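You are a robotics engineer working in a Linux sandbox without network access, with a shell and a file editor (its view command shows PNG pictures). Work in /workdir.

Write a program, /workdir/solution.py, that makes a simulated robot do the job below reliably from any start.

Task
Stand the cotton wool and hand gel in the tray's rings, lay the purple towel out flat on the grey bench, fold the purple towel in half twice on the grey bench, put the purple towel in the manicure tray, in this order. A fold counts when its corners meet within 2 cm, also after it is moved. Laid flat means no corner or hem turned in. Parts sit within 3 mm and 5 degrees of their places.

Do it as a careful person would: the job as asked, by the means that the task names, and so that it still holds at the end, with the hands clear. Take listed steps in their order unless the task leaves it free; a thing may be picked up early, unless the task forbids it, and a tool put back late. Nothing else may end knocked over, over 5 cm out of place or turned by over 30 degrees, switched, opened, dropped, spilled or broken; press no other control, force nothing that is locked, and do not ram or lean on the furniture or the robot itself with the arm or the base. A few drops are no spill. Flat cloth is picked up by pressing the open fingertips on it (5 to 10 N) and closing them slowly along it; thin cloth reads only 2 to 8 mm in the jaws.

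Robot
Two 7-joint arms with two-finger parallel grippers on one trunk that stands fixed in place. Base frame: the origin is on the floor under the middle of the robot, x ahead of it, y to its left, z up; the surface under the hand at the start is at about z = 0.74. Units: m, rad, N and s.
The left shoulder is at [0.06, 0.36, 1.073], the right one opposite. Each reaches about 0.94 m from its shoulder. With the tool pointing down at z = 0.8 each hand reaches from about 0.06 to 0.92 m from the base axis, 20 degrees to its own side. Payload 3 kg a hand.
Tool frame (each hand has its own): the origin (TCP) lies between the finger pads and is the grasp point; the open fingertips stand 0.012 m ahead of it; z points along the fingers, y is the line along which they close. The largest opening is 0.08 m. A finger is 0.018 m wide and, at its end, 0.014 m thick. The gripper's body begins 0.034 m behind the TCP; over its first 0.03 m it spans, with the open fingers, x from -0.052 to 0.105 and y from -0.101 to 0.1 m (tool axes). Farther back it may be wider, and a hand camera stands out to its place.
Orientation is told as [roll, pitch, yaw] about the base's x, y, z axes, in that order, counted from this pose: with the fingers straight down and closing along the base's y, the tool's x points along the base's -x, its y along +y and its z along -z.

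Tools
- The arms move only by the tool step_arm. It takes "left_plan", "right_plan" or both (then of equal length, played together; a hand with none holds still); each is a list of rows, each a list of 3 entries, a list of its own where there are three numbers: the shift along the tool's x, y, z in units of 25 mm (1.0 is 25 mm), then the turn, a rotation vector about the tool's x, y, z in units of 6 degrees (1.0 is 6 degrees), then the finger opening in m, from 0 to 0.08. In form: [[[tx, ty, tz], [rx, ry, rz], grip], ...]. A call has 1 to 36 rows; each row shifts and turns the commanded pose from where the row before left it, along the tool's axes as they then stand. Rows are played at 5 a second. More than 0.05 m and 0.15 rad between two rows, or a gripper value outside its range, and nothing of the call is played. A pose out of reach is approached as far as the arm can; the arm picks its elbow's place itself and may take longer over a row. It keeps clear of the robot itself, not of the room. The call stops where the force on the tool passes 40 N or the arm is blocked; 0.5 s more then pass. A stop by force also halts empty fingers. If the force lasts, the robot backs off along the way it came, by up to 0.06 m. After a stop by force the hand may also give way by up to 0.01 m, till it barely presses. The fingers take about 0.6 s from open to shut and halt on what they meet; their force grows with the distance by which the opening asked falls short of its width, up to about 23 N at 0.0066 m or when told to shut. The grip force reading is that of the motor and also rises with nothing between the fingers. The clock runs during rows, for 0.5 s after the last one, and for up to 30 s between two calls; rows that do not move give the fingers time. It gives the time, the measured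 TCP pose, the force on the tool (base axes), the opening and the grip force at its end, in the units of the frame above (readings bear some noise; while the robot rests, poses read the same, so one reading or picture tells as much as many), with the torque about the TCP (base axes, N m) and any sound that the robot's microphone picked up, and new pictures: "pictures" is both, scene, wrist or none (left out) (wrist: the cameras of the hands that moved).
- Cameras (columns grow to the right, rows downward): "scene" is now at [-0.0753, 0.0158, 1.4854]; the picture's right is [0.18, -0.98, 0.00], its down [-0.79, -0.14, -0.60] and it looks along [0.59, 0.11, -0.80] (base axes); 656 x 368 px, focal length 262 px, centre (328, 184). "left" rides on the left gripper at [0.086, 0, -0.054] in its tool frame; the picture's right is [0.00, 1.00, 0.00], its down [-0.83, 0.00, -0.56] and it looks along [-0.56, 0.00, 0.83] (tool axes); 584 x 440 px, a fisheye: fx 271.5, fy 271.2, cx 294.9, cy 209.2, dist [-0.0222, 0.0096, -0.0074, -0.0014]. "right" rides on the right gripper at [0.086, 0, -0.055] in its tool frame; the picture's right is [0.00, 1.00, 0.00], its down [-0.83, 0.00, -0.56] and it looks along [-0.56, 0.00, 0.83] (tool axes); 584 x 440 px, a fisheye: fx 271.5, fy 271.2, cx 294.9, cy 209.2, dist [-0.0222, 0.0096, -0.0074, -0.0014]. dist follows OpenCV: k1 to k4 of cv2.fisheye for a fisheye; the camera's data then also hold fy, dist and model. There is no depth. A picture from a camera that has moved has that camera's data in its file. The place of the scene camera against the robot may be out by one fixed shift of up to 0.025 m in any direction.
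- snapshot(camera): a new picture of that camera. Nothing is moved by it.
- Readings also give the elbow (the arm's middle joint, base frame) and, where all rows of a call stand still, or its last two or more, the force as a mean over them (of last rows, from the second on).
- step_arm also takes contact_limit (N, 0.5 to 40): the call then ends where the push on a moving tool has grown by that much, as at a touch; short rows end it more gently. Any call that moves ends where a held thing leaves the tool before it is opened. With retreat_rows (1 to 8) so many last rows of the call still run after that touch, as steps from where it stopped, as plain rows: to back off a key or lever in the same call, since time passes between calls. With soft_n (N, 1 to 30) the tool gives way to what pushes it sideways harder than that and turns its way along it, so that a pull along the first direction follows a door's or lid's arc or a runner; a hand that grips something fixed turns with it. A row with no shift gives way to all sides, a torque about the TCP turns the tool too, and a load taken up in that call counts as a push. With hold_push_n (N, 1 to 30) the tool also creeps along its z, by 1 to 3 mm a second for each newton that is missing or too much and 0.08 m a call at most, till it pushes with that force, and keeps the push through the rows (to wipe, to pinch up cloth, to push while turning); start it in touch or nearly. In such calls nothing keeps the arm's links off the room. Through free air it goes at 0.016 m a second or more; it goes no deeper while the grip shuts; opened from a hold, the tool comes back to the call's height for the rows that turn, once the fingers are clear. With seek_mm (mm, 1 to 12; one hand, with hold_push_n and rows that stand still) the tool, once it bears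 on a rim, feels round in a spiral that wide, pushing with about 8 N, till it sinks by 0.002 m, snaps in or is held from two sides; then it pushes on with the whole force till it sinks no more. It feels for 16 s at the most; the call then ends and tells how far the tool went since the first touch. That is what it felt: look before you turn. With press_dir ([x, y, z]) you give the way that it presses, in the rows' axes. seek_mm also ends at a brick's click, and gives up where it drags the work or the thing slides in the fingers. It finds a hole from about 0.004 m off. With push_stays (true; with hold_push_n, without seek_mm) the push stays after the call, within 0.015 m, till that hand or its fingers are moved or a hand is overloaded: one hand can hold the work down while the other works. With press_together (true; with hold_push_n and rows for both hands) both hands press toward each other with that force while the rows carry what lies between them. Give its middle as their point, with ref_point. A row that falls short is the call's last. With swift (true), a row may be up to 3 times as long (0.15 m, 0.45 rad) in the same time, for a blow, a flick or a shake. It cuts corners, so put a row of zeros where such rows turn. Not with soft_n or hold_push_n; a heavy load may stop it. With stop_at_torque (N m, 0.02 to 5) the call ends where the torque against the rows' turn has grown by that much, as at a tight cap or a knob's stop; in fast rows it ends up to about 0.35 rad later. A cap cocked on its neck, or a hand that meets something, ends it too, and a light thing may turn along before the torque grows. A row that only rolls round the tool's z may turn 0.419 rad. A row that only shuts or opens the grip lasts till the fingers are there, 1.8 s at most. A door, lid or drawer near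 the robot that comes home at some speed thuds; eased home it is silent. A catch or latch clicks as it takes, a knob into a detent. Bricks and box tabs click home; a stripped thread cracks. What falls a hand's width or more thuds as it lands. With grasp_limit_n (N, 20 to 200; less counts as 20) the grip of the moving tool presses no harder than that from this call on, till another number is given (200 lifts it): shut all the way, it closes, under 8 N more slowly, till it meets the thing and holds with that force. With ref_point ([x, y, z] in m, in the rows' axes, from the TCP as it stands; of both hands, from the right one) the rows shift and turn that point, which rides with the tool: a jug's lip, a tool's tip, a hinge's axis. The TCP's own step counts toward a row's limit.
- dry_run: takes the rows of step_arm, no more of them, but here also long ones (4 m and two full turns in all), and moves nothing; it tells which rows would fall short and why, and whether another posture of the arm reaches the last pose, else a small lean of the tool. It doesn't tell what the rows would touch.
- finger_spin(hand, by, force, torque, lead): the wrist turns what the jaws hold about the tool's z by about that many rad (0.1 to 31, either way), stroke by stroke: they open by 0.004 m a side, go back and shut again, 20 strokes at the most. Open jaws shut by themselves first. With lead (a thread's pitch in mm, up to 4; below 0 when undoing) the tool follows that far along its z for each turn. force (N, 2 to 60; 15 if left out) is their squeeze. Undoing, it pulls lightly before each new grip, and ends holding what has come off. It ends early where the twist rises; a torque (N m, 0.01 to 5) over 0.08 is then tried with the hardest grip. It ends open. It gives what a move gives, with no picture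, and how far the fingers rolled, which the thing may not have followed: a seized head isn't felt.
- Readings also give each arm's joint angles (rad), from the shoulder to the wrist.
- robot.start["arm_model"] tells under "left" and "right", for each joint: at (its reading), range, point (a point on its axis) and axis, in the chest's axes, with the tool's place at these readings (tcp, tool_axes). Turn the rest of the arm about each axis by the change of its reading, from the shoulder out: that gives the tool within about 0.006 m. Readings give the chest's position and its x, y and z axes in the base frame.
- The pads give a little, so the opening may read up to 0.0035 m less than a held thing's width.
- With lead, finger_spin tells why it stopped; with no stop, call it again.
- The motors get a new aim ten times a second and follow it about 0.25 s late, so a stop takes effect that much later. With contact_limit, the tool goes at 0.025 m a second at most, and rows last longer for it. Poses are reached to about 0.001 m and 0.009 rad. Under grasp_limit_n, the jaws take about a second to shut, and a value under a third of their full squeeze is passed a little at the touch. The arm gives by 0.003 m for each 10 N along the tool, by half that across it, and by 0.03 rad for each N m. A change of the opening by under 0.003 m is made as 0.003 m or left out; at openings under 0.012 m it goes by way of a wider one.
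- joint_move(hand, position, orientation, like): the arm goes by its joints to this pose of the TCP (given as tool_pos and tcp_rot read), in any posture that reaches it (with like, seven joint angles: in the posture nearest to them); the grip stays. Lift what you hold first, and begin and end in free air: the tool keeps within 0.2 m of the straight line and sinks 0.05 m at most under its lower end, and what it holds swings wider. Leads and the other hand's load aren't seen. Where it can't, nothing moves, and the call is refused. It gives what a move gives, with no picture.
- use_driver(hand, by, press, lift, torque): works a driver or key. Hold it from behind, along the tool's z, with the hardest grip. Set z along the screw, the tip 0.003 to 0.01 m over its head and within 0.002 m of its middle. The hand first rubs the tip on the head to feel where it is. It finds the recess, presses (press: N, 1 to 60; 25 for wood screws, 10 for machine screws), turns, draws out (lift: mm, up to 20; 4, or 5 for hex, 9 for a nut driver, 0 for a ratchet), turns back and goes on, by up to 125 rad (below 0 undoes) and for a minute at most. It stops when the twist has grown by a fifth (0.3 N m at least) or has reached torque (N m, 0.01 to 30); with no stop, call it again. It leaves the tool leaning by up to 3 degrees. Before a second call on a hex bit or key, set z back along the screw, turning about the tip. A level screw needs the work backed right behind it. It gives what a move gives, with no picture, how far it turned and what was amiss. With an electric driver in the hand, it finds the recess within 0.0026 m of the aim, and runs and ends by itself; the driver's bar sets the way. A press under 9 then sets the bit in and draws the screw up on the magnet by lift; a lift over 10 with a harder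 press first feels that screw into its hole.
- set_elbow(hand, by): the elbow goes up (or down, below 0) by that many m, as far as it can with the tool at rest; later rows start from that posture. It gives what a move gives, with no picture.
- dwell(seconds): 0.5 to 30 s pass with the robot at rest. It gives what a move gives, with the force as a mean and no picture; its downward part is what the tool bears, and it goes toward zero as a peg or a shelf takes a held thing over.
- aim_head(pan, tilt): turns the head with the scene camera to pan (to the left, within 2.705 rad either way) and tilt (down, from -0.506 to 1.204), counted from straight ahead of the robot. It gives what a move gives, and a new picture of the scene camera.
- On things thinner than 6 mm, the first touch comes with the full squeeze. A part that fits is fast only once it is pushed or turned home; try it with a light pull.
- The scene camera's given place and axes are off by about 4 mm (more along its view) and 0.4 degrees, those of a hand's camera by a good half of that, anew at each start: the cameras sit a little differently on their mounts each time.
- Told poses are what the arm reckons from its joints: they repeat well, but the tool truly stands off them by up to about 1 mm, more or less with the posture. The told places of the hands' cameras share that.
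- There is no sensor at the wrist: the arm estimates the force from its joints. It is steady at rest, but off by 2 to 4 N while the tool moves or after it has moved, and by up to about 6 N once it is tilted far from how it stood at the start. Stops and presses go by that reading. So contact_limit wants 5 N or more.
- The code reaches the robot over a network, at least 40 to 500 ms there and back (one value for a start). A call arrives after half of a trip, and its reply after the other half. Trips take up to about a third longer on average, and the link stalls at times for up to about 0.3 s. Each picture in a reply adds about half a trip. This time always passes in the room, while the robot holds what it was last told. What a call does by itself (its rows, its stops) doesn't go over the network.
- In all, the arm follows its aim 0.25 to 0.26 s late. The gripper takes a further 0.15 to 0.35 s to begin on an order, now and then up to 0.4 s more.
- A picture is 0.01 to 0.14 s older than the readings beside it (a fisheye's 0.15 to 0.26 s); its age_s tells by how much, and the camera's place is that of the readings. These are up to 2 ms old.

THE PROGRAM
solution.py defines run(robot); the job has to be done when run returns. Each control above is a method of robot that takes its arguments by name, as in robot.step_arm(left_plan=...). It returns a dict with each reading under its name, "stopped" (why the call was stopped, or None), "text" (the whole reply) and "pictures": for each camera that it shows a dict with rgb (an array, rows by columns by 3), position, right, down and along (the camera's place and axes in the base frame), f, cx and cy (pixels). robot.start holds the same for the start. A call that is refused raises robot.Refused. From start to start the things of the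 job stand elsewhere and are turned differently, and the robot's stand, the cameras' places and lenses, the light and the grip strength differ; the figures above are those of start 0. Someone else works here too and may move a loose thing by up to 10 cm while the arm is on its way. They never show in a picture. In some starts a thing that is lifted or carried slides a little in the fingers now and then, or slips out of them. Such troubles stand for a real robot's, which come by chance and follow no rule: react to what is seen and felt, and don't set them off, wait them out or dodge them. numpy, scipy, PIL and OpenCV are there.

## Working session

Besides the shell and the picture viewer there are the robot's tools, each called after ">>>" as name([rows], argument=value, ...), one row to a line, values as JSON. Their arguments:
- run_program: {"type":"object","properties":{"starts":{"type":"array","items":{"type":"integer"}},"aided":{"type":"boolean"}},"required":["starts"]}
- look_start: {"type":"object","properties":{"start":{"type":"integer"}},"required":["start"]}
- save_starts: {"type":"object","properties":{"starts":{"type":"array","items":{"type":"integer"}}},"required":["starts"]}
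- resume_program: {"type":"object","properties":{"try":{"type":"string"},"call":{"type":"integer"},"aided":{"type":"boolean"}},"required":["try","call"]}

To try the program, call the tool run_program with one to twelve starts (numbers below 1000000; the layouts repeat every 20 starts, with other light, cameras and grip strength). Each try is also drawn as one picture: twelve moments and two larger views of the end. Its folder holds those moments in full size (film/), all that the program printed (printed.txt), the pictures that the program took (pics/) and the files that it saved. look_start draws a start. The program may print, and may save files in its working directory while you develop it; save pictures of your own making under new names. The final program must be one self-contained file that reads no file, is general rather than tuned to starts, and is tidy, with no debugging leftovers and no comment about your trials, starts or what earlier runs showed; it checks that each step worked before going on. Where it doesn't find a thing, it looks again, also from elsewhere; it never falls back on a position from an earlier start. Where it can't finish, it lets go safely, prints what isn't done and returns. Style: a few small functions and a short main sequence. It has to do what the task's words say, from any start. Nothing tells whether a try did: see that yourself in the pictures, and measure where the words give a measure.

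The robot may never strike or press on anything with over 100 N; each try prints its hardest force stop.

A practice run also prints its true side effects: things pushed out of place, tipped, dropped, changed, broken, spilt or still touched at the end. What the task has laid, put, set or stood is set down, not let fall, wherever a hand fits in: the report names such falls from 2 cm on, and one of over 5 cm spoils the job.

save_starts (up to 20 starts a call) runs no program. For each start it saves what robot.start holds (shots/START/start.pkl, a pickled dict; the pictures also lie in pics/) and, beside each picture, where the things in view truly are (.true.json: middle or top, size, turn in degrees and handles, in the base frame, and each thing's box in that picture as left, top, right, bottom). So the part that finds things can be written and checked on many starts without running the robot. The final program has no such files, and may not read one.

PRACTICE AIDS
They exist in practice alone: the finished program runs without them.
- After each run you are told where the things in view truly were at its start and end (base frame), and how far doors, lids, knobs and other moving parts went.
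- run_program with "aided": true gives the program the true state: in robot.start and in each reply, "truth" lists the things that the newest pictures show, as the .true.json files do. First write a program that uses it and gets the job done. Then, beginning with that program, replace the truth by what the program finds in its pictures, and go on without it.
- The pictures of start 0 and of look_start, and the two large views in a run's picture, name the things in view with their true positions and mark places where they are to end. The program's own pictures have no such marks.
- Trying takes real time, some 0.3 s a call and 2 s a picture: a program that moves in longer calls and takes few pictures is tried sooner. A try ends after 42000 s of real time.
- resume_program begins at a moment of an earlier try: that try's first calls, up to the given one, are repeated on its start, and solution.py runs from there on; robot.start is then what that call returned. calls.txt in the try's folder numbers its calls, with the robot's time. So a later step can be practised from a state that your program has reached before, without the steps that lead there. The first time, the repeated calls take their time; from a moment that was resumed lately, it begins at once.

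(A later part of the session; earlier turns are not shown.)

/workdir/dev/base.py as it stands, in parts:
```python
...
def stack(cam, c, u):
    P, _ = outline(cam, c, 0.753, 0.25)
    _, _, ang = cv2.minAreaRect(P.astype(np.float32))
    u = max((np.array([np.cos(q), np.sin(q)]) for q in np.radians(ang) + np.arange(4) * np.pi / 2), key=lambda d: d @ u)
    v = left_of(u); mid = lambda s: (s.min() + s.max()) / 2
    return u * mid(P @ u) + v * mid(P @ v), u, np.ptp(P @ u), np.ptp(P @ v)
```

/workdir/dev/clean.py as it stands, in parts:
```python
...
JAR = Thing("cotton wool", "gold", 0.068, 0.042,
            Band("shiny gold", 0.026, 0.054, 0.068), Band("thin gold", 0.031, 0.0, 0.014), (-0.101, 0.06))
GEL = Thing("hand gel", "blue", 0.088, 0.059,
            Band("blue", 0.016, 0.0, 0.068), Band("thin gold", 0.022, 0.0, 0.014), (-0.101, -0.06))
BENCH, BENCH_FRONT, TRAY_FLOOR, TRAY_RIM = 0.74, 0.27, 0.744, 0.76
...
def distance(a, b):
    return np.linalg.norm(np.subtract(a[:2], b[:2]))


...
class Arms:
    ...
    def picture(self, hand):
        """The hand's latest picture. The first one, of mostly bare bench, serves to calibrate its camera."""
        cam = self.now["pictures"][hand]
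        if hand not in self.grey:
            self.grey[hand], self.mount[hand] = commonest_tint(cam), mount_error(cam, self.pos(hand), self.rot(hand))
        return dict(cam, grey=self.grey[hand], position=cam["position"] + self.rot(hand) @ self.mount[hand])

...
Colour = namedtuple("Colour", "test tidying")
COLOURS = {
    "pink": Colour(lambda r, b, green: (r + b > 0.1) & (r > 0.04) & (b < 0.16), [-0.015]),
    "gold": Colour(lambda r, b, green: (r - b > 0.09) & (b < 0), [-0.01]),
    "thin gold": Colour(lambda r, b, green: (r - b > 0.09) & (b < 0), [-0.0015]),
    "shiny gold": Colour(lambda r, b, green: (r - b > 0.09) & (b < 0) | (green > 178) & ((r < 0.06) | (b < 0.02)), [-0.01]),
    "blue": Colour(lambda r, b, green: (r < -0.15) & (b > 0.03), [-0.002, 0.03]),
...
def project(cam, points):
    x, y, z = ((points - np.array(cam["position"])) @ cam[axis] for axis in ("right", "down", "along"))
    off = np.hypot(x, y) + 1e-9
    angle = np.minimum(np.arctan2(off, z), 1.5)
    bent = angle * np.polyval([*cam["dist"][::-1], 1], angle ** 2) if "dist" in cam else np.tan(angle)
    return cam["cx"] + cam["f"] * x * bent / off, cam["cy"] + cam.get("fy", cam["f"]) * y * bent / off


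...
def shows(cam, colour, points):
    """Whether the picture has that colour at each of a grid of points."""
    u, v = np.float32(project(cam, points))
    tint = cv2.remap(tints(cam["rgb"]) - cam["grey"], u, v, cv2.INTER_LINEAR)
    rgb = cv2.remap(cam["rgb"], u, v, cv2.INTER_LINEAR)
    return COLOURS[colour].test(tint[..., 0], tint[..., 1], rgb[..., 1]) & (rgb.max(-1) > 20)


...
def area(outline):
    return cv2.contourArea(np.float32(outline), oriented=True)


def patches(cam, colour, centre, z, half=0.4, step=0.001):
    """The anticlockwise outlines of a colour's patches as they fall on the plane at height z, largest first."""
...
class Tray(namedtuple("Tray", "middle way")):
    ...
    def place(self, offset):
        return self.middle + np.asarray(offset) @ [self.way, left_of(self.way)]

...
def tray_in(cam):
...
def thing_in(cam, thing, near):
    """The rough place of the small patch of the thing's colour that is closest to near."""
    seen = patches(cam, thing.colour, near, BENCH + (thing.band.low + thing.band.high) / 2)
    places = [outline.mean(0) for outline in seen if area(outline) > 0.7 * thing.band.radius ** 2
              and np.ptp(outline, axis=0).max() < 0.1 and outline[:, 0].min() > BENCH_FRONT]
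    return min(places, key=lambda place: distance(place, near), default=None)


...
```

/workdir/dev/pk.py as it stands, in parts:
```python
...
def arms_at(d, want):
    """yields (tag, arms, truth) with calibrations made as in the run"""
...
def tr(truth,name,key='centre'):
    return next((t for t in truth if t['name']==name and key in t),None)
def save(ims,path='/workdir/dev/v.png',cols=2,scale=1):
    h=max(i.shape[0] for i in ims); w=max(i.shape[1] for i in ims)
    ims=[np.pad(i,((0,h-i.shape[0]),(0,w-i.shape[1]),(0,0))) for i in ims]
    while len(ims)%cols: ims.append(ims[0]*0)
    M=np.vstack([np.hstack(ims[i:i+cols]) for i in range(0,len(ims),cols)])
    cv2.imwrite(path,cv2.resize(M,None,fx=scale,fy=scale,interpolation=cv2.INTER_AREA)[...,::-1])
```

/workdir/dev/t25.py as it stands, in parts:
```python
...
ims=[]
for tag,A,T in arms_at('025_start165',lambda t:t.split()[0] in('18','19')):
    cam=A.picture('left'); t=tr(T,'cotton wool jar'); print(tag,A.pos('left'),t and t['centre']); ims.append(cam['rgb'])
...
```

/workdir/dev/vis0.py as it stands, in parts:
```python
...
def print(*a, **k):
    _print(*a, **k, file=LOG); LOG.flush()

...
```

```bash
cd /workdir && cat dev/p5_towel.py dev/p6_main.py
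```

```text
# ---------------------------------------------------------------- the towel

PINCH_HEIGHT = BENCH + FINGERTIP + 0.0025
ARC = np.radians([20, 50, 90, 125, 150, 168])


def towel_in(cam, near, z):
    seen = patches(cam, "purple", near, z)
    if not seen or area(seen[0]) < 0.008:
        raise Setback("the towel is not to be seen")
    return evenly(seen[0])


def look_at_towel(arms, near, z=BENCH + 0.005):
    """The towel's outline, from over its middle."""
    for offset in VANTAGES:
        hand = nearer_hand(near)
        cam = arms.look(hand, at(near + offset, BENCH + 0.31), np.sign(MID_YAW[hand]) * np.pi / 2)
        with suppress(Setback):
            outline = towel_in(cam, near, z)
            near = box(outline)[0]
            if distance(near, cam["position"]) < 0.08:
                return outline
    raise Setback("the towel is not to be seen")


def look_at_stack(arms, near, way):
    """The folded towel's crease end, the way from there to its corners, and its size."""
    cam = arms.look("left", at(near - 0.15 * way, BENCH + 0.225), heading(way), 0.0)
    middle, way, size = box(towel_in(cam, near, BENCH + 0.013), way)
    return middle - way * size[0] / 2, way, size


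def free_lane(arms, tray, near):
    """The y at which to lay the towel out: between the tray and what stands to the towel's right."""
    cam = arms.look("right", at(near, BENCH + 0.38))
    left = tray.middle[1] - np.abs(tray.way[::-1]) @ TRAY_SIZE / 2
    others = [outline[:, 1].max() for outline in patches(cam, "vivid", near, BENCH, 0.45)
              if outline[:, 1].max() < near[1] - 0.1 and 0.3 < outline[:, 0].mean() < 0.85]
    return (left + max([left - 0.5, *others])) / 2 + 0.03


def pinch(arms, grips, span, depth):
    """Pinches up a pleat with each hand, given a point of the cloth's edge, the way in from it and the tool's axes.

    The inner finger stays at depth while the outer one sweeps in over the edge.
    """
    def pose(hand, opening, rise=0.0):
        edge, inward, R = grips[hand]
        return at(edge + inward * (depth - opening / 2), PINCH_HEIGHT + rise), R, opening * (opening > 0.0141)

    arms.move({hand: [(*reachable(hand, *pose(hand, span, 0.06)[:2]), span), pose(hand, span, 0.02)] for hand in grips})
    arms.move({hand: [pose(hand, span)] for hand in grips}, speed=0.05)
    arms.play({hand: [pose(hand, opening) for opening in [*np.linspace(span, 0.005, 6)[1:], 0.005, 0.005]] for hand in grips})
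    arms.play({hand: [pose(hand, 0.005, rise) for rise in (0.0015, 0.003, 0.003)] for hand in grips})
    expect_cloth(arms, grips)


def scoop(arms, hand, R, inner, way, span):
    """Takes several layers by their end: one finger presses on them at inner, the other sweeps them up from the bench."""
    lean = (inner[2] - BENCH - 0.0017) / span
    S = leaned(R, way, lean)

    def pose(opening):
        return inner - at(way, lean) * opening / 2 - FINGERTIP * S[:, 2], S, opening * (opening > 0.0125)

    arms.travel({hand: (pose(span)[0] + 0.035 * UP, S, span)})
    arms.move({hand: [pose(span)]}, speed=0.05)
    arms.play({hand: [pose(opening) for opening in [*np.linspace(span, 0.008, round(span / 0.01) + 3)[1:], 0.008, 0.008]]})


def expect_cloth(arms, hands, least=0.0012):
    if min(map(arms.opening, hands)) < least:
        raise Setback("the towel is not in the fingers")


def hem_corners(outline, favour):
    """The two corners, left one first, that look most like the ends of a short hem; at best one on the favoured side."""
    def doubt(pair):
        run = (pair[1].index - pair[0].index) % len(outline) * 0.001
        return abs(run - TOWEL_WIDTH) / 0.015 + sum(
            max(0, np.degrees(c.angle) - 88) / 4 + max(0, c.blunt - 0.003) / 0.001 - c.tip @ favour / 0.2 for c in pair)

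    pairs = [pair for pair in permutations(corners_of(outline), 2) if abs(pair[0].tip[1] - pair[1].tip[1]) > 0.15]
    if not pairs:
        raise Setback("no hem of the towel is to be seen")
    first, second = min(pairs, key=doubt)
    ends = [(first.tip, first.fore, first.back), (second.tip, second.back, second.fore)]
    return sorted(ends, key=lambda end: -end[0][1])


def lay_flat(arms, corners, lane):
    """Lifts the towel by two corners till it hangs free, and lays it down taut, away from the robot."""
    grips = {}
    for hand, (tip, hem, side) in zip(HANDS, corners):
        inward = left_of(hem) * np.sign(left_of(hem) @ side)
        grips[hand] = tip + 0.016 * hem, inward, jaws_along(inward, MID_YAW[hand])
    arms.travel({hand: reachable(hand, at(tip, CLEAR), R) for hand, (tip, _, R) in grips.items()})
    pinch(arms, grips, 0.04, 0.03)

    def together(way, half=0.119, **options):
        arms.move({hand: [reachable(hand, np.array([x, lane + y, z]), jaws_along(X, MID_YAW[hand]), X, 0.26)
                          for x, z in way] for hand, y in zip(HANDS, (half, -half))}, **options)

    together([(0.44, 0.88), (0.38, 1.05), (0.27, 1.2)], 0.113, speed=0.17, ease=5, rest=5)
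    together([(0.285, 1.175), (0.345, 1.13), (0.43, 1.08), (0.52, 1.0), (0.61, 0.88), (0.675, 0.79), (0.70, 0.77),
              (0.725, 0.765)], 0.117, speed=0.15, ease=3)
    arms.move({hand: [(None, None, 0.035)] for hand in HANDS})
    together([(0.76, 0.766), (0.775, 0.79), (0.72, 0.88)], speed=0.1)


def arc(start, end, z, squash):
    """Points on a flattened half circle from start over to end, so that the cloth stays slack."""
    middle, half = (start + end) / 2, (end - start) / 2
    return [at(middle - half * k * np.cos(a), z + np.linalg.norm(half) * k * np.sin(a)) for a, k in zip(ARC, squash)]


def fold_lengthwise(arms, outline):
    """Takes the two right corners over to the left ones, the left hand near and the right hand far."""
    near_left, near_right, far_right, far_left = rectangle(outline)
    along = unit(far_left + far_right - near_left - near_right)
    over, depth = left_of(along), 0.042
    grips = {"left": (near_right + 0.018 * along, over, jaws_along(over, 0)),
             "right": (far_right - 0.018 * along, over, jaws_along(over, np.pi))}
    ends = {"left": near_left + 0.0305 * along - 0.049 * over, "right": far_left - 0.0105 * along - 0.04 * over}
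    arms.move({"left": [([0.38, near_right[1] + 0.3, 0.9], axes(-0.5)), (at(grips["left"][0] + 0.05 * over, CLEAR), grips["left"][2])],
               "right": [(at(grips["right"][0], 0.9), axes(2.4)), (at(grips["right"][0] + 0.02 * over, CLEAR), grips["right"][2])]})
    pinch(arms, grips, depth + 0.01, depth)

    def pose(hand, p, grip=None):
        return *reachable(hand, p, grips[hand][2], along, 0.24), grip

    arms.move({hand: [pose(hand, p) for p in arc(grips[hand][0] + depth * over, end, 0.76, (0.97, 0.92, 0.9, 0.94, 0.98, 1))]
               + [pose(hand, at(end, 0.767))] for hand, end in ends.items()}, speed=0.12, ease=2)
    arms.play({hand: [pose(hand, at(end + over * (opening - 0.004) / 2, 0.767), opening)
                      for opening in (0.016, 0.028, 0.04, 0.05, 0.05, 0.05)] for hand, end in ends.items()})
    brush = [(0.023, 0.773, 0.05), (0.068, 0.773, 0.03), (0.072, 0.8, 0.03), (0.02, 0.88, 0.03)]
    arms.move({hand: [pose(hand, at(end + s * over, z), grip) for s, z, grip in brush] for hand, end in ends.items()}, speed=0.08)


def fold_across(arms, outline):
    """Takes the strip's near end over to its far end."""
    _, near_crease, far_crease, _ = rectangle(outline)
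    along = unit(far_crease - near_crease)
    line = near_crease + 0.092 * left_of(along)
    ahead, aside = ((outline - line) @ way for way in (along, left_of(along)))
    edge = line + ahead[np.abs(aside) < 0.01].min() * along
    start, end = edge + 0.04 * along, edge + (TOWEL_LENGTH - 0.047) * along
    hand = nearer_hand(end)
    R = jaws_along(along, MID_YAW[hand])
    scoop(arms, hand, R, at(start, BENCH + 0.0065), along, 0.048)
    expect_cloth(arms, [hand], 0.005)
    way = zip([*arc(start, end, 0.765, (0.95, 0.87, 0.88, 0.94, 0.98, 1)), at(end, 0.778)], (0.1, 0.08, 0.04, 0, 0, 0, 0))
    arms.move({hand: [reachable(hand, p, leaned(R, along, lean), X, 0.24) for p, lean in way]}, speed=0.14, ease=2)
    arms.move({hand: [(at(end + 0.012 * along, 0.778), R, 0.04)]}, speed=0.02, rest=1)
    brush = [(0.07, 0.778), (0.082, 0.803), (0.02, 0.9)]
    arms.move({hand: [reachable(hand, at(end + s * along, z), R, X) for s, z in brush]}, speed=0.08)


def slide_stack(arms, crease, way, goal, outward):
    """Presses on the folded towel and slides it, turning it first, till its crease end lies at goal."""
    def pose(crease, way, z=0.767):
        return reachable("left", at(crease + 0.05 * way, z), axes(heading(way)), way, 0.26)

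    arms.travel({"left": (*pose(crease, way, 0.81), OPEN)})
    arms.move({"left": [pose(crease, way)]}, speed=0.06)
    if way @ outward < 0.8:
        arms.move({"left": [pose(crease, outward)]}, speed=0.1, ease=3)
        way = outward
    out = outward * max(0.0, (goal - crease) @ outward)
    arms.move({"left": [pose(crease + 0.8 * out, unit(way + outward)), pose(0.7 * (crease + out) + 0.3 * goal, outward),
                        pose(goal, outward)]}, speed=0.1, ease=2)
    arms.move({"left": [pose(goal, outward, 0.82)]}, speed=0.1)


def draw_in(arms, crease, way, tray, outward):
    """Takes the folded towel by its crease end and draws it over the rim, into the well."""
    well, yaw = tray.place(WELL_PLACE), -np.pi / 2 - tray.way[0]
    scoop(arms, "left", jaws_along(way, yaw), at(crease + 0.064 * way, BENCH + 0.009), way, OPEN)
    expect_cloth(arms, ["left"], 0.009)

    def pose(s, z, grip=None):
        return *reachable("left", at(well + s * outward, z), jaws_along(outward, yaw), outward), grip

    start = (arms.pos("left")[:2] - well) @ outward
    way_in = [(start - 0.01, 0.795), (start - 0.035, 0.82), (0.1, 0.82), (0, 0.81), (-0.05, 0.79), (-0.07, 0.783), (-0.06, 0.776)]
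    arms.move({"left": [pose(*mark) for mark in way_in]}, speed=0.07, ease=2)
    arms.play({"left": [pose(-0.052 - opening / 2, 0.776, opening) for opening in [*np.linspace(0.016, OPEN, 8)[1:], OPEN, OPEN]]})
    arms.move({"left": [pose(-0.095, 0.81), pose(-0.05, 0.9)]}, speed=0.08)


def stow(arms, near, tray):
    """Slides the folded towel to the end of the tray's well and draws it in."""
    way = X
    for _ in range(6):
        try:
            tray = survey(arms, tray.middle)[0]
            outward = left_of(tray.way) * np.sign(left_of(tray.way) @ (X - Y))
            well = tray.place(WELL_PLACE)
            goal = well + (TRAY_SIZE[1] / 2 + 0.042) * outward
            crease, way, size = look_at_stack(arms, near, way)
            if tray.covers(crease + way * size[0] / 2, 0):
                return crease, way, size
            if distance(crease, goal) > 0.015 or way @ outward < 0.99:
                slide_stack(arms, crease, way, goal, outward)
                crease, way, size = look_at_stack(arms, goal + 0.11 * outward, outward)
            near = crease + way * size[0] / 2
            if distance(crease, goal) < 0.015 and way @ outward > 0.99:
                draw_in(arms, crease, way, tray, outward)
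                near = well
        except Setback:
            let_go(arms)
    raise Setback("the towel could not be drawn into the tray")


def lies_as(outline, length, width, slack):
    """Whether the outline is a rectangle of that size, with its length pointing away from the robot."""
    _, along, size = box(outline)
    if along @ X < 0.95 or np.abs(size - [length, width]).max() > slack:
        return False
    return all(np.linalg.norm(outline - corner, axis=1).min() < slack for corner in rectangle(outline))


# ---------------------------------------------------------------- the job

def fold_towel(arms, tray):
    """Does the step that the towel's shape calls for, till it lies folded twice. Gives its middle."""
    near = rough_place(arms, "right", "purple")
    lane, stage = free_lane(arms, tray, near), 0
    shapes = [(TOWEL_LENGTH, TOWEL_WIDTH, 0.016), (TOWEL_LENGTH, TOWEL_WIDTH / 2, 0.03), (TOWEL_LENGTH / 2, TOWEL_WIDTH / 2, 0.04)]
    for attempt in range(10):
        try:
            outline = look_at_towel(arms, near, BENCH + 0.004 + 0.003 * max(0, stage - 1))
            while stage and not lies_as(outline, *shapes[stage - 1]):
                stage -= 1
            near = box(outline)[0]
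            if stage == 0:
                lay_flat(arms, hem_corners(outline, X if attempt % 2 else -X), lane)
                near = np.array([0.54, lane])
            elif stage == 1:
                fold_lengthwise(arms, outline)
                near = near + TOWEL_WIDTH / 4 * Y
            elif stage == 2:
                fold_across(arms, outline)
                near = near + TOWEL_LENGTH / 4 * X
            else:
                return near
            stage += 1
        except Setback:
            let_go(arms)
    raise Setback("the towel did not come to lie as it should")


def run(robot):
    arms = Arms(robot)
    left = ["stand the things in their rings", "lay out and fold the towel", "put the towel in the tray"]
    try:
        tray = stand_things(arms)
        left.pop(0)
        near = fold_towel(arms, tray)
        left.pop(0)
        stow(arms, near, tray)
    except (Setback, robot.Refused) as why:
        print(f"Not done: {'; '.join(left)} ({why})")
        with suppress(Setback, robot.Refused):
            let_go(arms)
```

```bash
cd /workdir && cat dev/wrap.py dev/x0.py dev/x3.py dev/x2.py dev/ed.py dev/pk.py
```

```text
# ======== practice only: logging wrapper ========
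import pickle as _pk, sys as _sys, time as _time, traceback as _tb
_LOG = open("log.txt", "w"); _SHOTS = []; _S = {}
def _mm(v): return " ".join("%d" % round(x * 1000) for x in np.ravel(v))
def _log(*a): print(*a, file=_LOG); _LOG.flush()
def _true(name, key="centre"):
    for t in _S["now"].get("truth", []):
        if t["name"] == name and key in t: return t
def _chain():
    f, names = _sys._getframe(2), []
    while f:
        if f.f_code.co_name in _WATCH + ["look_at_towel", "free_lane", "survey", "look_down"]: names.append(f.f_code.co_name)
        f = f.f_back
    return names[0] if names else "?"
class _Robot:
    def __init__(s, r): s.r, s.start, s.Refused, s.n = r, r.start, r.Refused, 0; _S["now"] = r.start
    def __getattr__(s, name):
        def call(**kw):
            s.n += 1; now = _S["now"] = getattr(s.r, name)(**kw); _S["n"] = s.n; who = _chain()
            if now.get("stopped"): _log("  STOP", s.n, who, now["stopped"].split(";")[0].split("): ")[-1][:60])
            if "out of reach" in now["text"]: _log("  REACH", s.n, who, [l[:160] for l in now["text"].split("\n") if "out of reach" in l], now["left_joint angles"], now["right_joint angles"])
            if kw.get("pictures"):
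                _SHOTS.append(("%d %s" % (s.n, who), now["pictures"], now.get("truth"), {k: v for k, v in now.items() if k.startswith(("left", "right"))}))
                _pk.dump(_SHOTS[-1], _S.setdefault("f", open("shots.pk", "wb")) if "f" not in _S else _S["f"]); _S["f"].flush()
            return now
        return call
def _towel():
    t = _true("purple towel")
    if not t: return "?"
    K = np.array(t["own_corners"]); D = np.linalg.norm(K[:, None, :2] - K[None, :, :2], axis=2)
    return "open %.2f top %d z %s d01 %d d23 %d d03 %d d12 %d MAX %d" % (t["lies_open"], t["top_z"] * 1000 - 740, _mm(K[:, 2] - 0.74), *(1000 * D[[0, 2, 0, 1], [1, 3, 3, 2]]), D.max() * 1000) + " | " + _mm(K[0, :2]) + " rel " + ", ".join(_mm(k[:2] - K[0, :2]) for k in K[1:])
def _things():
    return " ".join("%s(%s t%s)" % (n[:3], _mm(t["centre"]), t["tilt"]) for n in ("cotton wool jar", "hand gel bottle", "manicure tray") for t in [_true(n)] if t)
def _note(name, args, out):
    A = args[0]
    if name in ("lay_flat", "fold_lengthwise", "fold_across", "slide_stack", "draw_in"): return _towel()
    if name == "lying_in":
        t = _true("cotton wool jar" if args[1] is JAR else "hand gel bottle")
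        return "deg %.0f err %s" % (np.degrees(heading(out[1])), _mm(out[0] + out[1] * args[1].height / 2 - t["centre"][:2]) if t else "?")
    if name == "scoop": return None
    if name == "pinch": return "o " + _mm([A.opening(h) * 10 for h in args[1]])
    if name == "expect_cloth": return None if len(args[1]) > 1 else "o " + _mm([A.opening(h) * 10 for h in args[1]])
    if name == "look_at_stack": return "%s deg %.0f size %s" % (_mm(out[0]), np.degrees(heading(out[1])), _mm(out[2]))
    if name == "free_lane": return _mm(out) + " mounts " + " / ".join(_mm(m * 10) for m in A.mount.values())
    if name == "lies_as":
        t, k = _true("purple towel"), rectangle(args[0]); _, along, size = box(args[0])
        err = ", ".join(_mm(c - min(np.array(t["own_corners"])[:, :2], key=lambda q: distance(q, c))) for c in k) if t else ""
        return "%s size %s deg %.0f blunt %s err %s" % (out, _mm(size), np.degrees(heading(along)), _mm([np.linalg.norm(args[0] - c, axis=1).min() for c in k]), err)
    if name == "take": return "o %.1f yaw %.0f" % (A.opening("left") * 1000, np.degrees(split_yaw("left", A.rot("left"))[0]))
    if name == "carry": return "n %d slid %s" % (len(args[2]), _mm(out - args[1].hold))
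    if name == "seat": return "at " + _mm(A.pos("left") - args[1] - args[2] * UP)
    if name in ("stand_things", "let_go", "set_upright"): return _things()
    return ""
_WATCH = ["stand_things", "set_upright", "lying_in", "take", "carry", "seat", "let_go", "free_lane", "lay_flat", "fold_lengthwise", "fold_across", "slide_stack", "draw_in", "pinch", "scoop", "expect_cloth", "look_at_stack", "lies_as"]
def _watch(name, f):
    def g(*args, **kw):
        try: out = f(*args, **kw)
        except Setback as e:
            _log(" ", _S.get("n"), name, "SETBACK", str(e)[:70]); raise
        note = _note(name, args, out)
        if note is not None: _log(_S.get("n"), "%ds" % _S["now"]["t"], name, note)
        return out
    return g
for _n in _WATCH: globals()[_n] = _watch(_n, globals()[_n])
_run = run
def run(robot):
    try: _run(_Robot(robot))
    except Exception: _log(_tb.format_exc())
    _log("END", "%ds" % _S["now"]["t"], _things(), _towel())

TRAYS = np.array([[0.489, 0.246], [0.558, 0.272], [0.559, 0.149], [0.504, 0.308], [0.477, 0.251], [0.454, 0.253], [0.557, 0.162], [0.534, 0.255], [0.497, 0.242], [0.438, 0.243], [0.464, 0.257], [0.438, 0.243], [0.466, 0.263], [0.433, 0.148], [0.492, 0.364], [0.491, 0.269], [0.485, 0.268], [0.476, 0.2], [0.509, 0.267], [0.481, 0.247]])
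def _layout(robot):
    c = next(t for t in robot.start["truth"] if t["name"] == "manicure tray" and "centre" in t)["centre"][:2]
    return int(np.argmin(np.linalg.norm(TRAYS - c, axis=1)))
def _K(): return np.array(_true("purple towel")["own_corners"])
def _rel(way):
    K = _K(); d = K[[3, 0, 1], :2] - K[2, :2]
    return "a %s c %s M %d" % (_mm(d @ way), _mm(d @ left_of(way)), 1000 * np.linalg.norm(K[:, None, :2] - K[None, :, :2], axis=2).max())
_carry = carry
def carry(arms, thing, stages, tray):
    k = _layout(arms.robot)
    if "toppled" in _S or (thing is JAR) != (k % 2 == 0): return _carry(arms, thing, stages, tray)
    _S["toppled"] = 1
    p = tray.place(WELL_PLACE) if k % 3 == 0 else stages[0] + [0.08, 0.0]
    yaw = np.radians([-170, 60, -100, -20, -140, 20][k // 2 % 6])
    arms.move({"left": [(at(stages[0], 0.9),), (at(p, 0.9), axes(yaw))]})
    S = leaned(axes(yaw), axes(yaw)[:, 0], 0.85)
    arms.move({"left": [(None, S)]}); arms.move({"left": [(at(p, 0.80),)]}, speed=0.1)
    arms.move({"left": [(None, None, OPEN)]}, rest=3); arms.move({"left": [(at(p, 0.9), axes(yaw))]})
    raise Setback("toppled on purpose")
def stand(arms, thing, other, tray): return survey(arms, tray.middle)[0] if thing is JAR else tray
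VARS = [(.06, .032, .761), (.07, .03, .761), (.06, .032, .758), (.07, .03, .758), (.08, .025, .760), (.08, -.016, .761)]
def _trial(arms, near, way, span, margin, z):
    crease, way, size = look_at_stack(arms, near, way)
    R, r0 = jaws_along(way, np.pi / 2), _rel(way)
    mid = crease + (margin + span / 2) * way
    eye = axes(heading(way) - np.pi / 2, -0.42)
    arms.travel({"right": (*reachable("right", at(mid, CLEAR), R), span), "left": (at(mid + 0.17 * left_of(way), 0.778), eye)})
    if margin > 0: pinch(arms, {"right": (mid, way, R)}, z, span, span / 2, sweep=False)
    else:
        lean = 0.09; S = leaned(R, way, lean); start = crease + (margin + span) * way
        def closing(opening): return at(start, z - FINGERTIP) - at(way * np.cos(lean), np.sin(lean)) * opening / 2 - FINGERTIP * S[:, 2], S, opening * (opening > 0.0125)
        arms.move({"right": [(closing(span)[0] + 0.04 * UP, S, span)]}); arms.move({"right": [closing(span)]}, speed=0.05)
        arms.play({"right": [closing(opening) for opening in [*np.linspace(span, 0.012, 9)[1:], 0.012, 0.012]]})
        mid = arms.pos("right")[:2]
    o, f = arms.opening("right"), arms.now["right_wrist_force"][2]
    def pose(s, z, grip=None): return *reachable("right", at(mid + s * way, z), R, way), grip
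    arms.move({"right": [pose(-0.01, 0.795)], "left": [(None,)]}, speed=0.07, rest=1, pictures="wrist")
    arms.move({"right": [pose(-0.035, 0.825), pose(-0.07, 0.81), pose(-0.085, 0.785), pose(-0.07, 0.772)]}, speed=0.07, ease=2)
    arms.play({"right": [pose(-0.062 - opening / 2, 0.772, opening) for opening in [*np.linspace(0.016, span, 7)[1:], span, span]]})
    arms.move({"right": [pose(-0.062 - span / 2 - 0.003, 0.81), pose(-0.07, 0.88)], "left": [(None,), (None,)]}, speed=0.1, pictures="wrist")
    _log("TRIAL s%d m%d z%d o%.1f f%.0f" % (span * 1000, margin * 1000, z * 1000, o * 1000, f), r0, ">", _rel(way))
    return crease + 0.05 * way, way
def stow(arms, near, tray):
    k, way = _layout(arms.robot), X
    crease, way, size = look_at_stack(arms, near, way)
    slide_stack(arms, crease, way, np.array([0.62, min(crease[1], -0.08)]), X); near = np.array([0.73, min(crease[1], -0.08)])
    for j in range(4):
        try: near, way = _trial(arms, near, way, *VARS[(k + j * (1 if k % 12 < 6 else 5)) % 6])
        except Setback as e: _log("TRIAL failed", str(e)[:80]); let_go(arms)
def sub(f,a,b):
    f='/workdir/dev/'+{1:'p1_geo.py',2:'p2_arms.py',3:'p3_see.py',4:'p4_stand.py',5:'p5_towel.py',6:'p6_main.py'}.get(f,f)
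    s=open(f).read(); assert s.count(a)==1,(f,a,s.count(a)); open(f,'w').write(s.replace(a,b))
def between(f,a,b,new):
    f='/workdir/dev/'+{1:'p1_geo.py',2:'p2_arms.py',3:'p3_see.py',4:'p4_stand.py',5:'p5_towel.py',6:'p6_main.py'}.get(f,f)
    s=open(f).read(); i=s.index(a); j=s.index(b,i) if b else len(s); open(f,'w').write(s[:i]+new+s[j:])
# helper: load the stream of shots of a run
import pickle, numpy as np, cv2
exec(open('/workdir/dev/clean.py').read())
def shots(d):
    f=open(f'/workdir/runs/{d}/shots.pk','rb')
    while True:
        try: yield pickle.load(f)
        except EOFError: return
class R0: pass
def arms_at(d, want):
    """yields (tag, arms, truth) with calibrations made as in the run"""
    r=R0(); r.start={}; A=Arms(r)
    for tag,pics,truth,rd in shots(d):
        A.now=dict(rd,pictures=pics)
        fn=tag.split()[1]
        if 'left' in pics and 'left' not in A.grey: A.picture('left')
        if fn=='free_lane' and 'right' not in A.grey: A.picture('right')
        if want(tag): yield tag,A,truth
def tr(truth,name,key='centre'):
    return next((t for t in truth if t['name']==name and key in t),None)
def save(ims,path='/workdir/dev/v.png',cols=2,scale=1):
    h=max(i.shape[0] for i in ims); w=max(i.shape[1] for i in ims)
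    ims=[np.pad(i,((0,h-i.shape[0]),(0,w-i.shape[1]),(0,0))) for i in ims]
    while len(ims)%cols: ims.append(ims[0]*0)
    M=np.vstack([np.hstack(ims[i:i+cols]) for i in range(0,len(ims),cols)])
    cv2.imwrite(path,cv2.resize(M,None,fx=scale,fy=scale,interpolation=cv2.INTER_AREA)[...,::-1])
```

```bash
cd /workdir && ls runs | tail -15; cat dev/t26.py; cat dev/L.py; python3 dev/L.py 027 things 192 198 200 | cut -c1-170 | head -50
```

```text
026_start189
026_start190
026_start191
027_start192
027_start193
027_start194
027_start195
027_start196
027_start197
027_start198
027_start199
027_start200
027_start201
027_start202
027_start206
exec(open('/workdir/dev/pk.py').read())
for tag,p,T,rd in shots('027_start192'):
    n=int(tag.split()[0])
    if n in (1,13,14,15,16,23,33,43,53,63,73,83,88): print(tag,np.round(rd['left_tool_pos'],2),rd['left_joint angles'],np.round(rd['left_elbow'],2))
ims=[]
for d in ('027_start192','027_start198','027_start200'):
  for tag,A,T in arms_at(d,lambda t:t.split()[0]=='13'):
    cam=A.picture('left'); t=tr(T,'cotton wool jar'); c=np.array(t['centre'])
    l=np.arange(-.07,.07,.001); g=np.stack(np.broadcast_arrays(c[0]+l,c[1]+l[:,None],0.78),-1); u,v=np.float32(project(cam,g))
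    im=cv2.remap(cam['rgb'],u,v,cv2.INTER_CUBIC); m=np.uint8(shows(cam,'gold',g))*255
    ims+=[im,np.dstack([m]*3)]
save(ims,cols=6,scale=1.6)
# compact log view: L.py run part(things|towel|all) [starts]
import sys,glob,re
run,part=sys.argv[1:3]
for d in sorted(glob.glob(f'/workdir/runs/{run}_*')):
    if sys.argv[3:] and d.split('start')[1] not in sys.argv[3:]: continue
    L=[l.strip() for l in open(d+'/log.txt')]; k=next((i for i,l in enumerate(L) if 'free_lane' in l),len(L))
    L={'things':L[:k],'towel':L[k:],'all':L}[part]; out=[]
    for l in L:
        if 'changed by as much' in l: l='touch'
        l=re.sub(r'^(\d+) \d+s ',r'\1 ',l)
        for a,b in (('fold_lengthwise','F1'),('fold_across','F2'),('lay_flat','FLAT'),('look_at_stack','stk'),('slide_stack','SLIDE'),('draw_in','DRAW'),('expect_cloth ',''),('lies_as ','as '),('SETBACK','SB'),('the cotton wool','jar'),('the hand gel','gel'),(' t0',''),('it sank and bears again, or is held from two sides','sank'),('True','T'),('False','F')): l=l.replace(a,b)
        l=re.sub(r' d01 \d+ d23 \d+ d03 \d+ d12 \d+','',l)
        if re.match(r'\d+ FLAT open',l): l=l.split(' MAX')[0]
        elif re.match(r'\d+ F1 open',l):
            r=[list(map(int,x.split())) for x in l.split('rel ')[1].split(',')]; l=l.split(' open')[0]+' '+re.search(r'top \d+',l).group()+' near %d %d far %d %d'%(*r[0],r[2][0]-r[1][0],r[2][1]-r[1][1])
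        else: l=re.sub(r'open [\d.]+ ','',re.sub(r'\| -?\d+ -?\d+ rel ','',l))
        if ' as ' in l and '-v' not in part and 'size 2' in l: l=l.split(' blunt')[0]
        if not out or out[-1]!=l: out.append(l[:170])
    print(d[-8:],' | '.join(out))
start192 6 take o 51.9 yaw -140 | 12 let_go cot(465 238 770 t90) han(403 467 784) man(466 263 750) | 17 let_go cot(465 238 770 t90) han(403 467 784) man(466 263 750) | 22
start198 6 take o 51.4 yaw -150 | 12 let_go cot(503 234 770 t90) han(417 498 784) man(509 267 750) | 17 let_go cot(503 234 770 t90) han(417 498 784) man(509 267 750) | 22
start200 6 take o 51.7 yaw -140 | 12 let_go cot(526 240 770 t90) han(429 487 784) man(489 246 750) | 17 let_go cot(526 240 770 t90) han(429 487 784) man(489 246 750) | 22
```

```bash
cd /workdir && cat > dev/t27.py <<'E'
exec(open('/workdir/dev/pk.py').read())
import glob,sys
COLOURS['g2']=Colour(COLOURS['gold'].test,[-0.008,0.02])
COLOURS['g3']=Colour(COLOURS['gold'].test,[-0.01,0.02])
COLOURS['g4']=Colour(COLOURS['shiny gold'].test,[-0.01])
res={}
for d in sorted(glob.glob('runs/02[4567]_*')):
  d=d[5:]; n=0
  try:
   for tag,A,T in arms_at(d,lambda t:t.split()[1]=='survey'):
    t=tr(T,'cotton wool jar'); m=tr(T,'manicure tray')
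    if not t or not m: continue
    n+=1
    if n>8: break
    cam=A.picture('left'); c=np.array(t['centre'])
    out=[]
    for col in ('gold','g2','g3','g4'):
        p=thing_in(cam,JAR._replace(colour=col),np.array(m['centre'][:2]))
        e='N' if p is None else ('ok' if distance(p,c)<0.04 else 'BAD')
        res.setdefault((col,t['tilt']>45,e),[]).append(d[-3:])
  except FileNotFoundError: pass
for k in sorted(res): print(k,len(res[k]),sorted(set(res[k])) if k[2]!='ok' else '')
E
time python3 dev/t27.py
```

```text
('g2', False, 'N') 4 ['177', '197']
('g2', False, 'ok') 218 
('g2', True, 'BAD') 2 ['202']
('g2', True, 'N') 23 ['192', '194', '198', '200', '202']
('g2', True, 'ok') 19 
('g3', False, 'N') 7 ['177', '197']
('g3', False, 'ok') 215 
('g3', True, 'BAD') 2 ['202']
('g3', True, 'N') 32 ['165', '192', '194', '198', '200', '202']
('g3', True, 'ok') 10 
('g4', False, 'BAD') 13 ['160', '165', '182', '192', '195', '197', '200']
('g4', False, 'N') 1 ['197']
('g4', False, 'ok') 208 
('g4', True, 'BAD') 8 ['165', '200', '202']
('g4', True, 'N') 5 ['194', '202']
('g4', True, 'ok') 31 
('gold', False, 'N') 7 ['177', '197']
('gold', False, 'ok') 215 
('gold', True, 'BAD') 2 ['202']
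('gold', True, 'N') 34 ['165', '192', '194', '196', '198', '200', '202']
('gold', True, 'ok') 8 
real	1m12.451s
user	1m5.173s
sys	0m12.044s
```

```bash
cd /workdir && cat > dev/t28.py <<'E'
exec(open('/workdir/dev/pk.py').read())
ims=[]
for d in ('025_start165','027_start192','027_start194','027_start196','027_start198','027_start200','027_start202','027_start197'):
  n=0
  for tag,A,T in arms_at(d,lambda t:t.split()[1]=='survey'):
    cam=A.picture('left'); t=tr(T,'cotton wool jar')
    if not t or (t['tilt']<45 and d[-3:]!='197'): continue
    c=np.array(t['centre'])
    if thing_in(cam,JAR,c[:2]) is not None: continue
    n+=1
    if n>3: break
    l=np.arange(-.07,.07,.001); g=np.stack(np.broadcast_arrays(c[0]+l,c[1]+l[:,None],0.78),-1); u,v=np.float32(project(cam,g))
    im=cv2.remap(cam['rgb'],u,v,cv2.INTER_CUBIC); m=np.uint8(shows(cam,'gold',g))*255
    cv2.putText(im,d[-3:]+' '+tag.split()[0],(2,12),0,.4,(255,0,0))
    ims+=[im,np.dstack([m]*3)]
save(ims,cols=8,scale=1.2)
E
python3 dev/t28.py
```

```text
(no output)
```

View /workdir/dev/v.png

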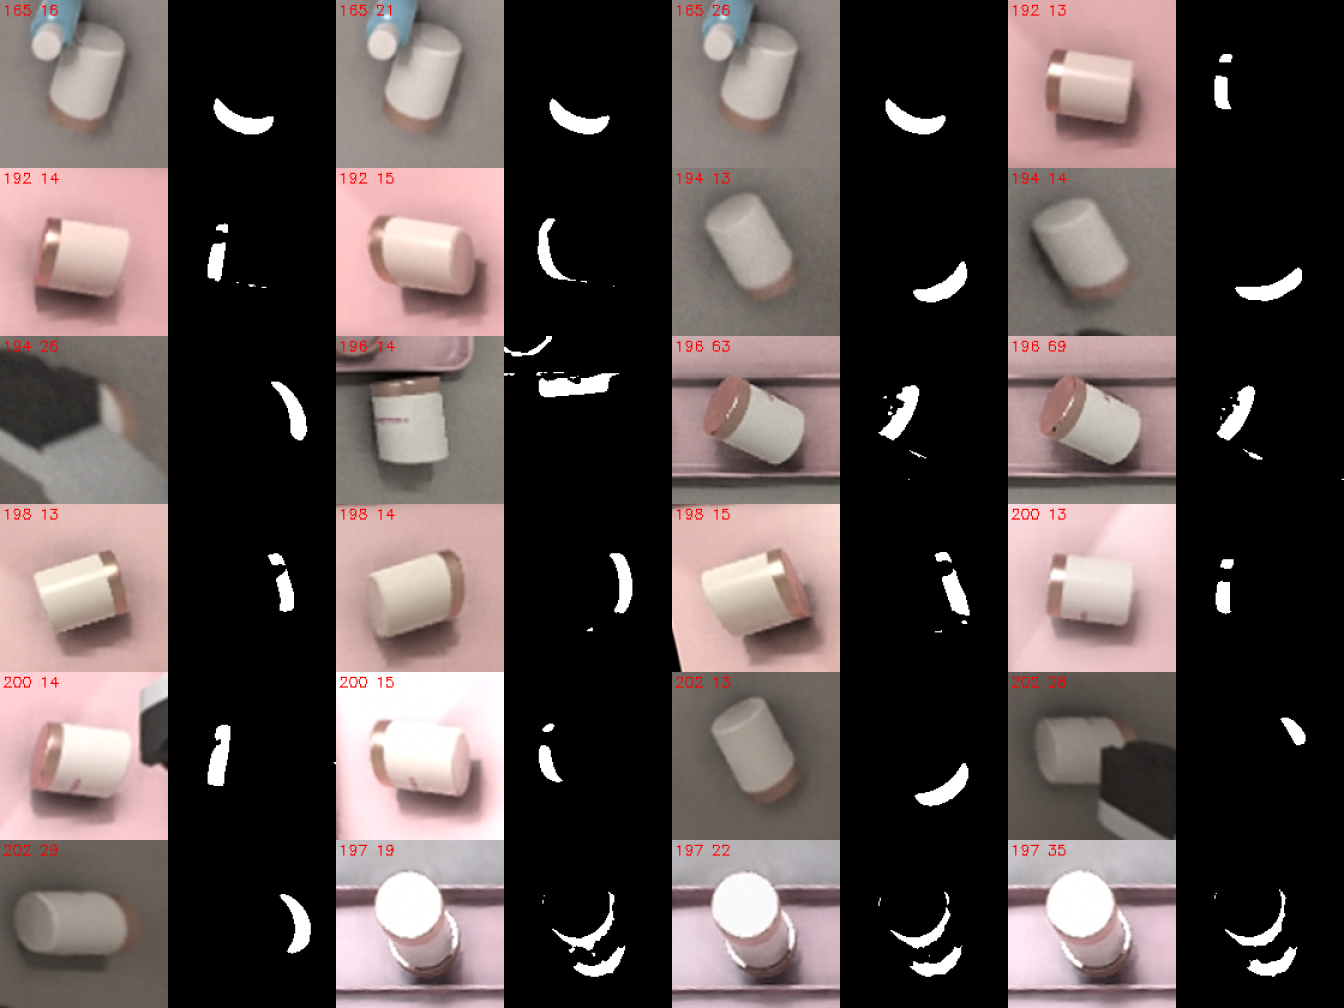

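```bash
cd /workdir && cat > dev/t27.py <<'E'
exec(open('/workdir/dev/pk.py').read())
import glob,sys,collections
from multiprocessing import Pool
COLOURS['g6']=Colour(COLOURS['gold'].test,[-0.006,0.012])
COLOURS['g8']=Colour(COLOURS['gold'].test,[-0.008,0.012])
def one(d):
  d=d[5:]; n=0; out=[]
  try:
   for tag,A,T in arms_at(d,lambda t:t.split()[1]=='survey'):
    t=tr(T,'cotton wool jar'); m=tr(T,'manicure tray')
    if not t or not m: continue
    n+=1
    if n>8: break
    cam=A.picture('left'); c=np.array(t['centre']); tray=tray_in(cam)
    if tray is None: continue
    for col in ('g6','g8'):
        L=[]
        for o in patches(cam,col,tray.middle,BENCH+.061):
            if np.ptp(o,axis=0).max()>0.1 or o[:,0].min()<BENCH_FRONT: continue
            p=o.mean(0); ring=min(distance(p,tray.place(th.ring_place)) for th in (JAR,GEL))
            L.append((distance(p,c)<0.05,area(o)*1e6,ring,distance(p,tray.middle),p))
        out.append((d[-3:],tag.split()[0],col,t['tilt']>45,L))
  except FileNotFoundError: pass
  return out
R=sum(Pool(6).map(one,sorted(glob.glob('runs/02[4567]_*'))),[])
pickle.dump(R,open('dev/t27.pk','wb'))
for col in ('g6','g8'):
    print(col)
    print(' lying areas',sorted(int(max([l[1] for l in r[4] if l[0]],default=0)) for r in R if r[2]==col and r[3]))
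    print(' standing areas',sorted(int(max([l[1] for l in r[4] if l[0]],default=0)) for r in R if r[2]==col and not r[3])[:20])
    print(' false at rings',sorted((int(l[1]),int(l[2]*1e3)) for r in R if r[2]==col for l in r[4] if not l[0] and l[2]<.07)[-15:])
    print(' false others',sorted((int(l[3]*1e3),int(l[1]),r[0]) for r in R if r[2]==col for l in r[4] if not l[0] and l[2]>=.07)[:25])
E
time python3 dev/t27.py
```

```text
g6
 lying areas [171, 173, 176, 215, 217, 220, 224, 226, 263, 267, 272, 324, 332, 333, 336, 383, 401, 443, 460, 487, 487, 493, 504, 519, 519, 522, 526, 526, 532, 612, 615, 621, 623, 837]
 standing areas [214, 303, 304, 316, 319, 332, 349, 1377, 1386, 1396, 1487, 1494, 1744, 1960, 2219, 2243, 2254, 2255, 2259, 2260]
 false at rings [(200, 14), (200, 52), (203, 8), (214, 14), (253, 54), (257, 10), (261, 24), (294, 10), (316, 14), (328, 51), (337, 51), (348, 52), (376, 51), (410, 53), (562, 50)]
 false others [(413, 327, '187')]
g8
 lying areas [144, 158, 162, 163, 187, 207, 208, 213, 218, 220, 248, 255, 256, 256, 264, 343, 377, 390, 394, 472, 476, 485, 485, 490, 497, 499, 503, 508, 513, 597, 600, 602, 608, 788]
 standing areas [164, 184, 204, 207, 235, 260, 262, 1275, 1296, 1319, 1356, 1442, 1459, 1734, 2193, 2219, 2219, 2220, 2244, 2248]
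 false at rings [(150, 25), (224, 54), (228, 55), (244, 53), (358, 53), (381, 53), (392, 53)]
 false others [(416, 284, '187')]
real	0m30.438s
user	0m48.696s
sys	0m10.417s
```

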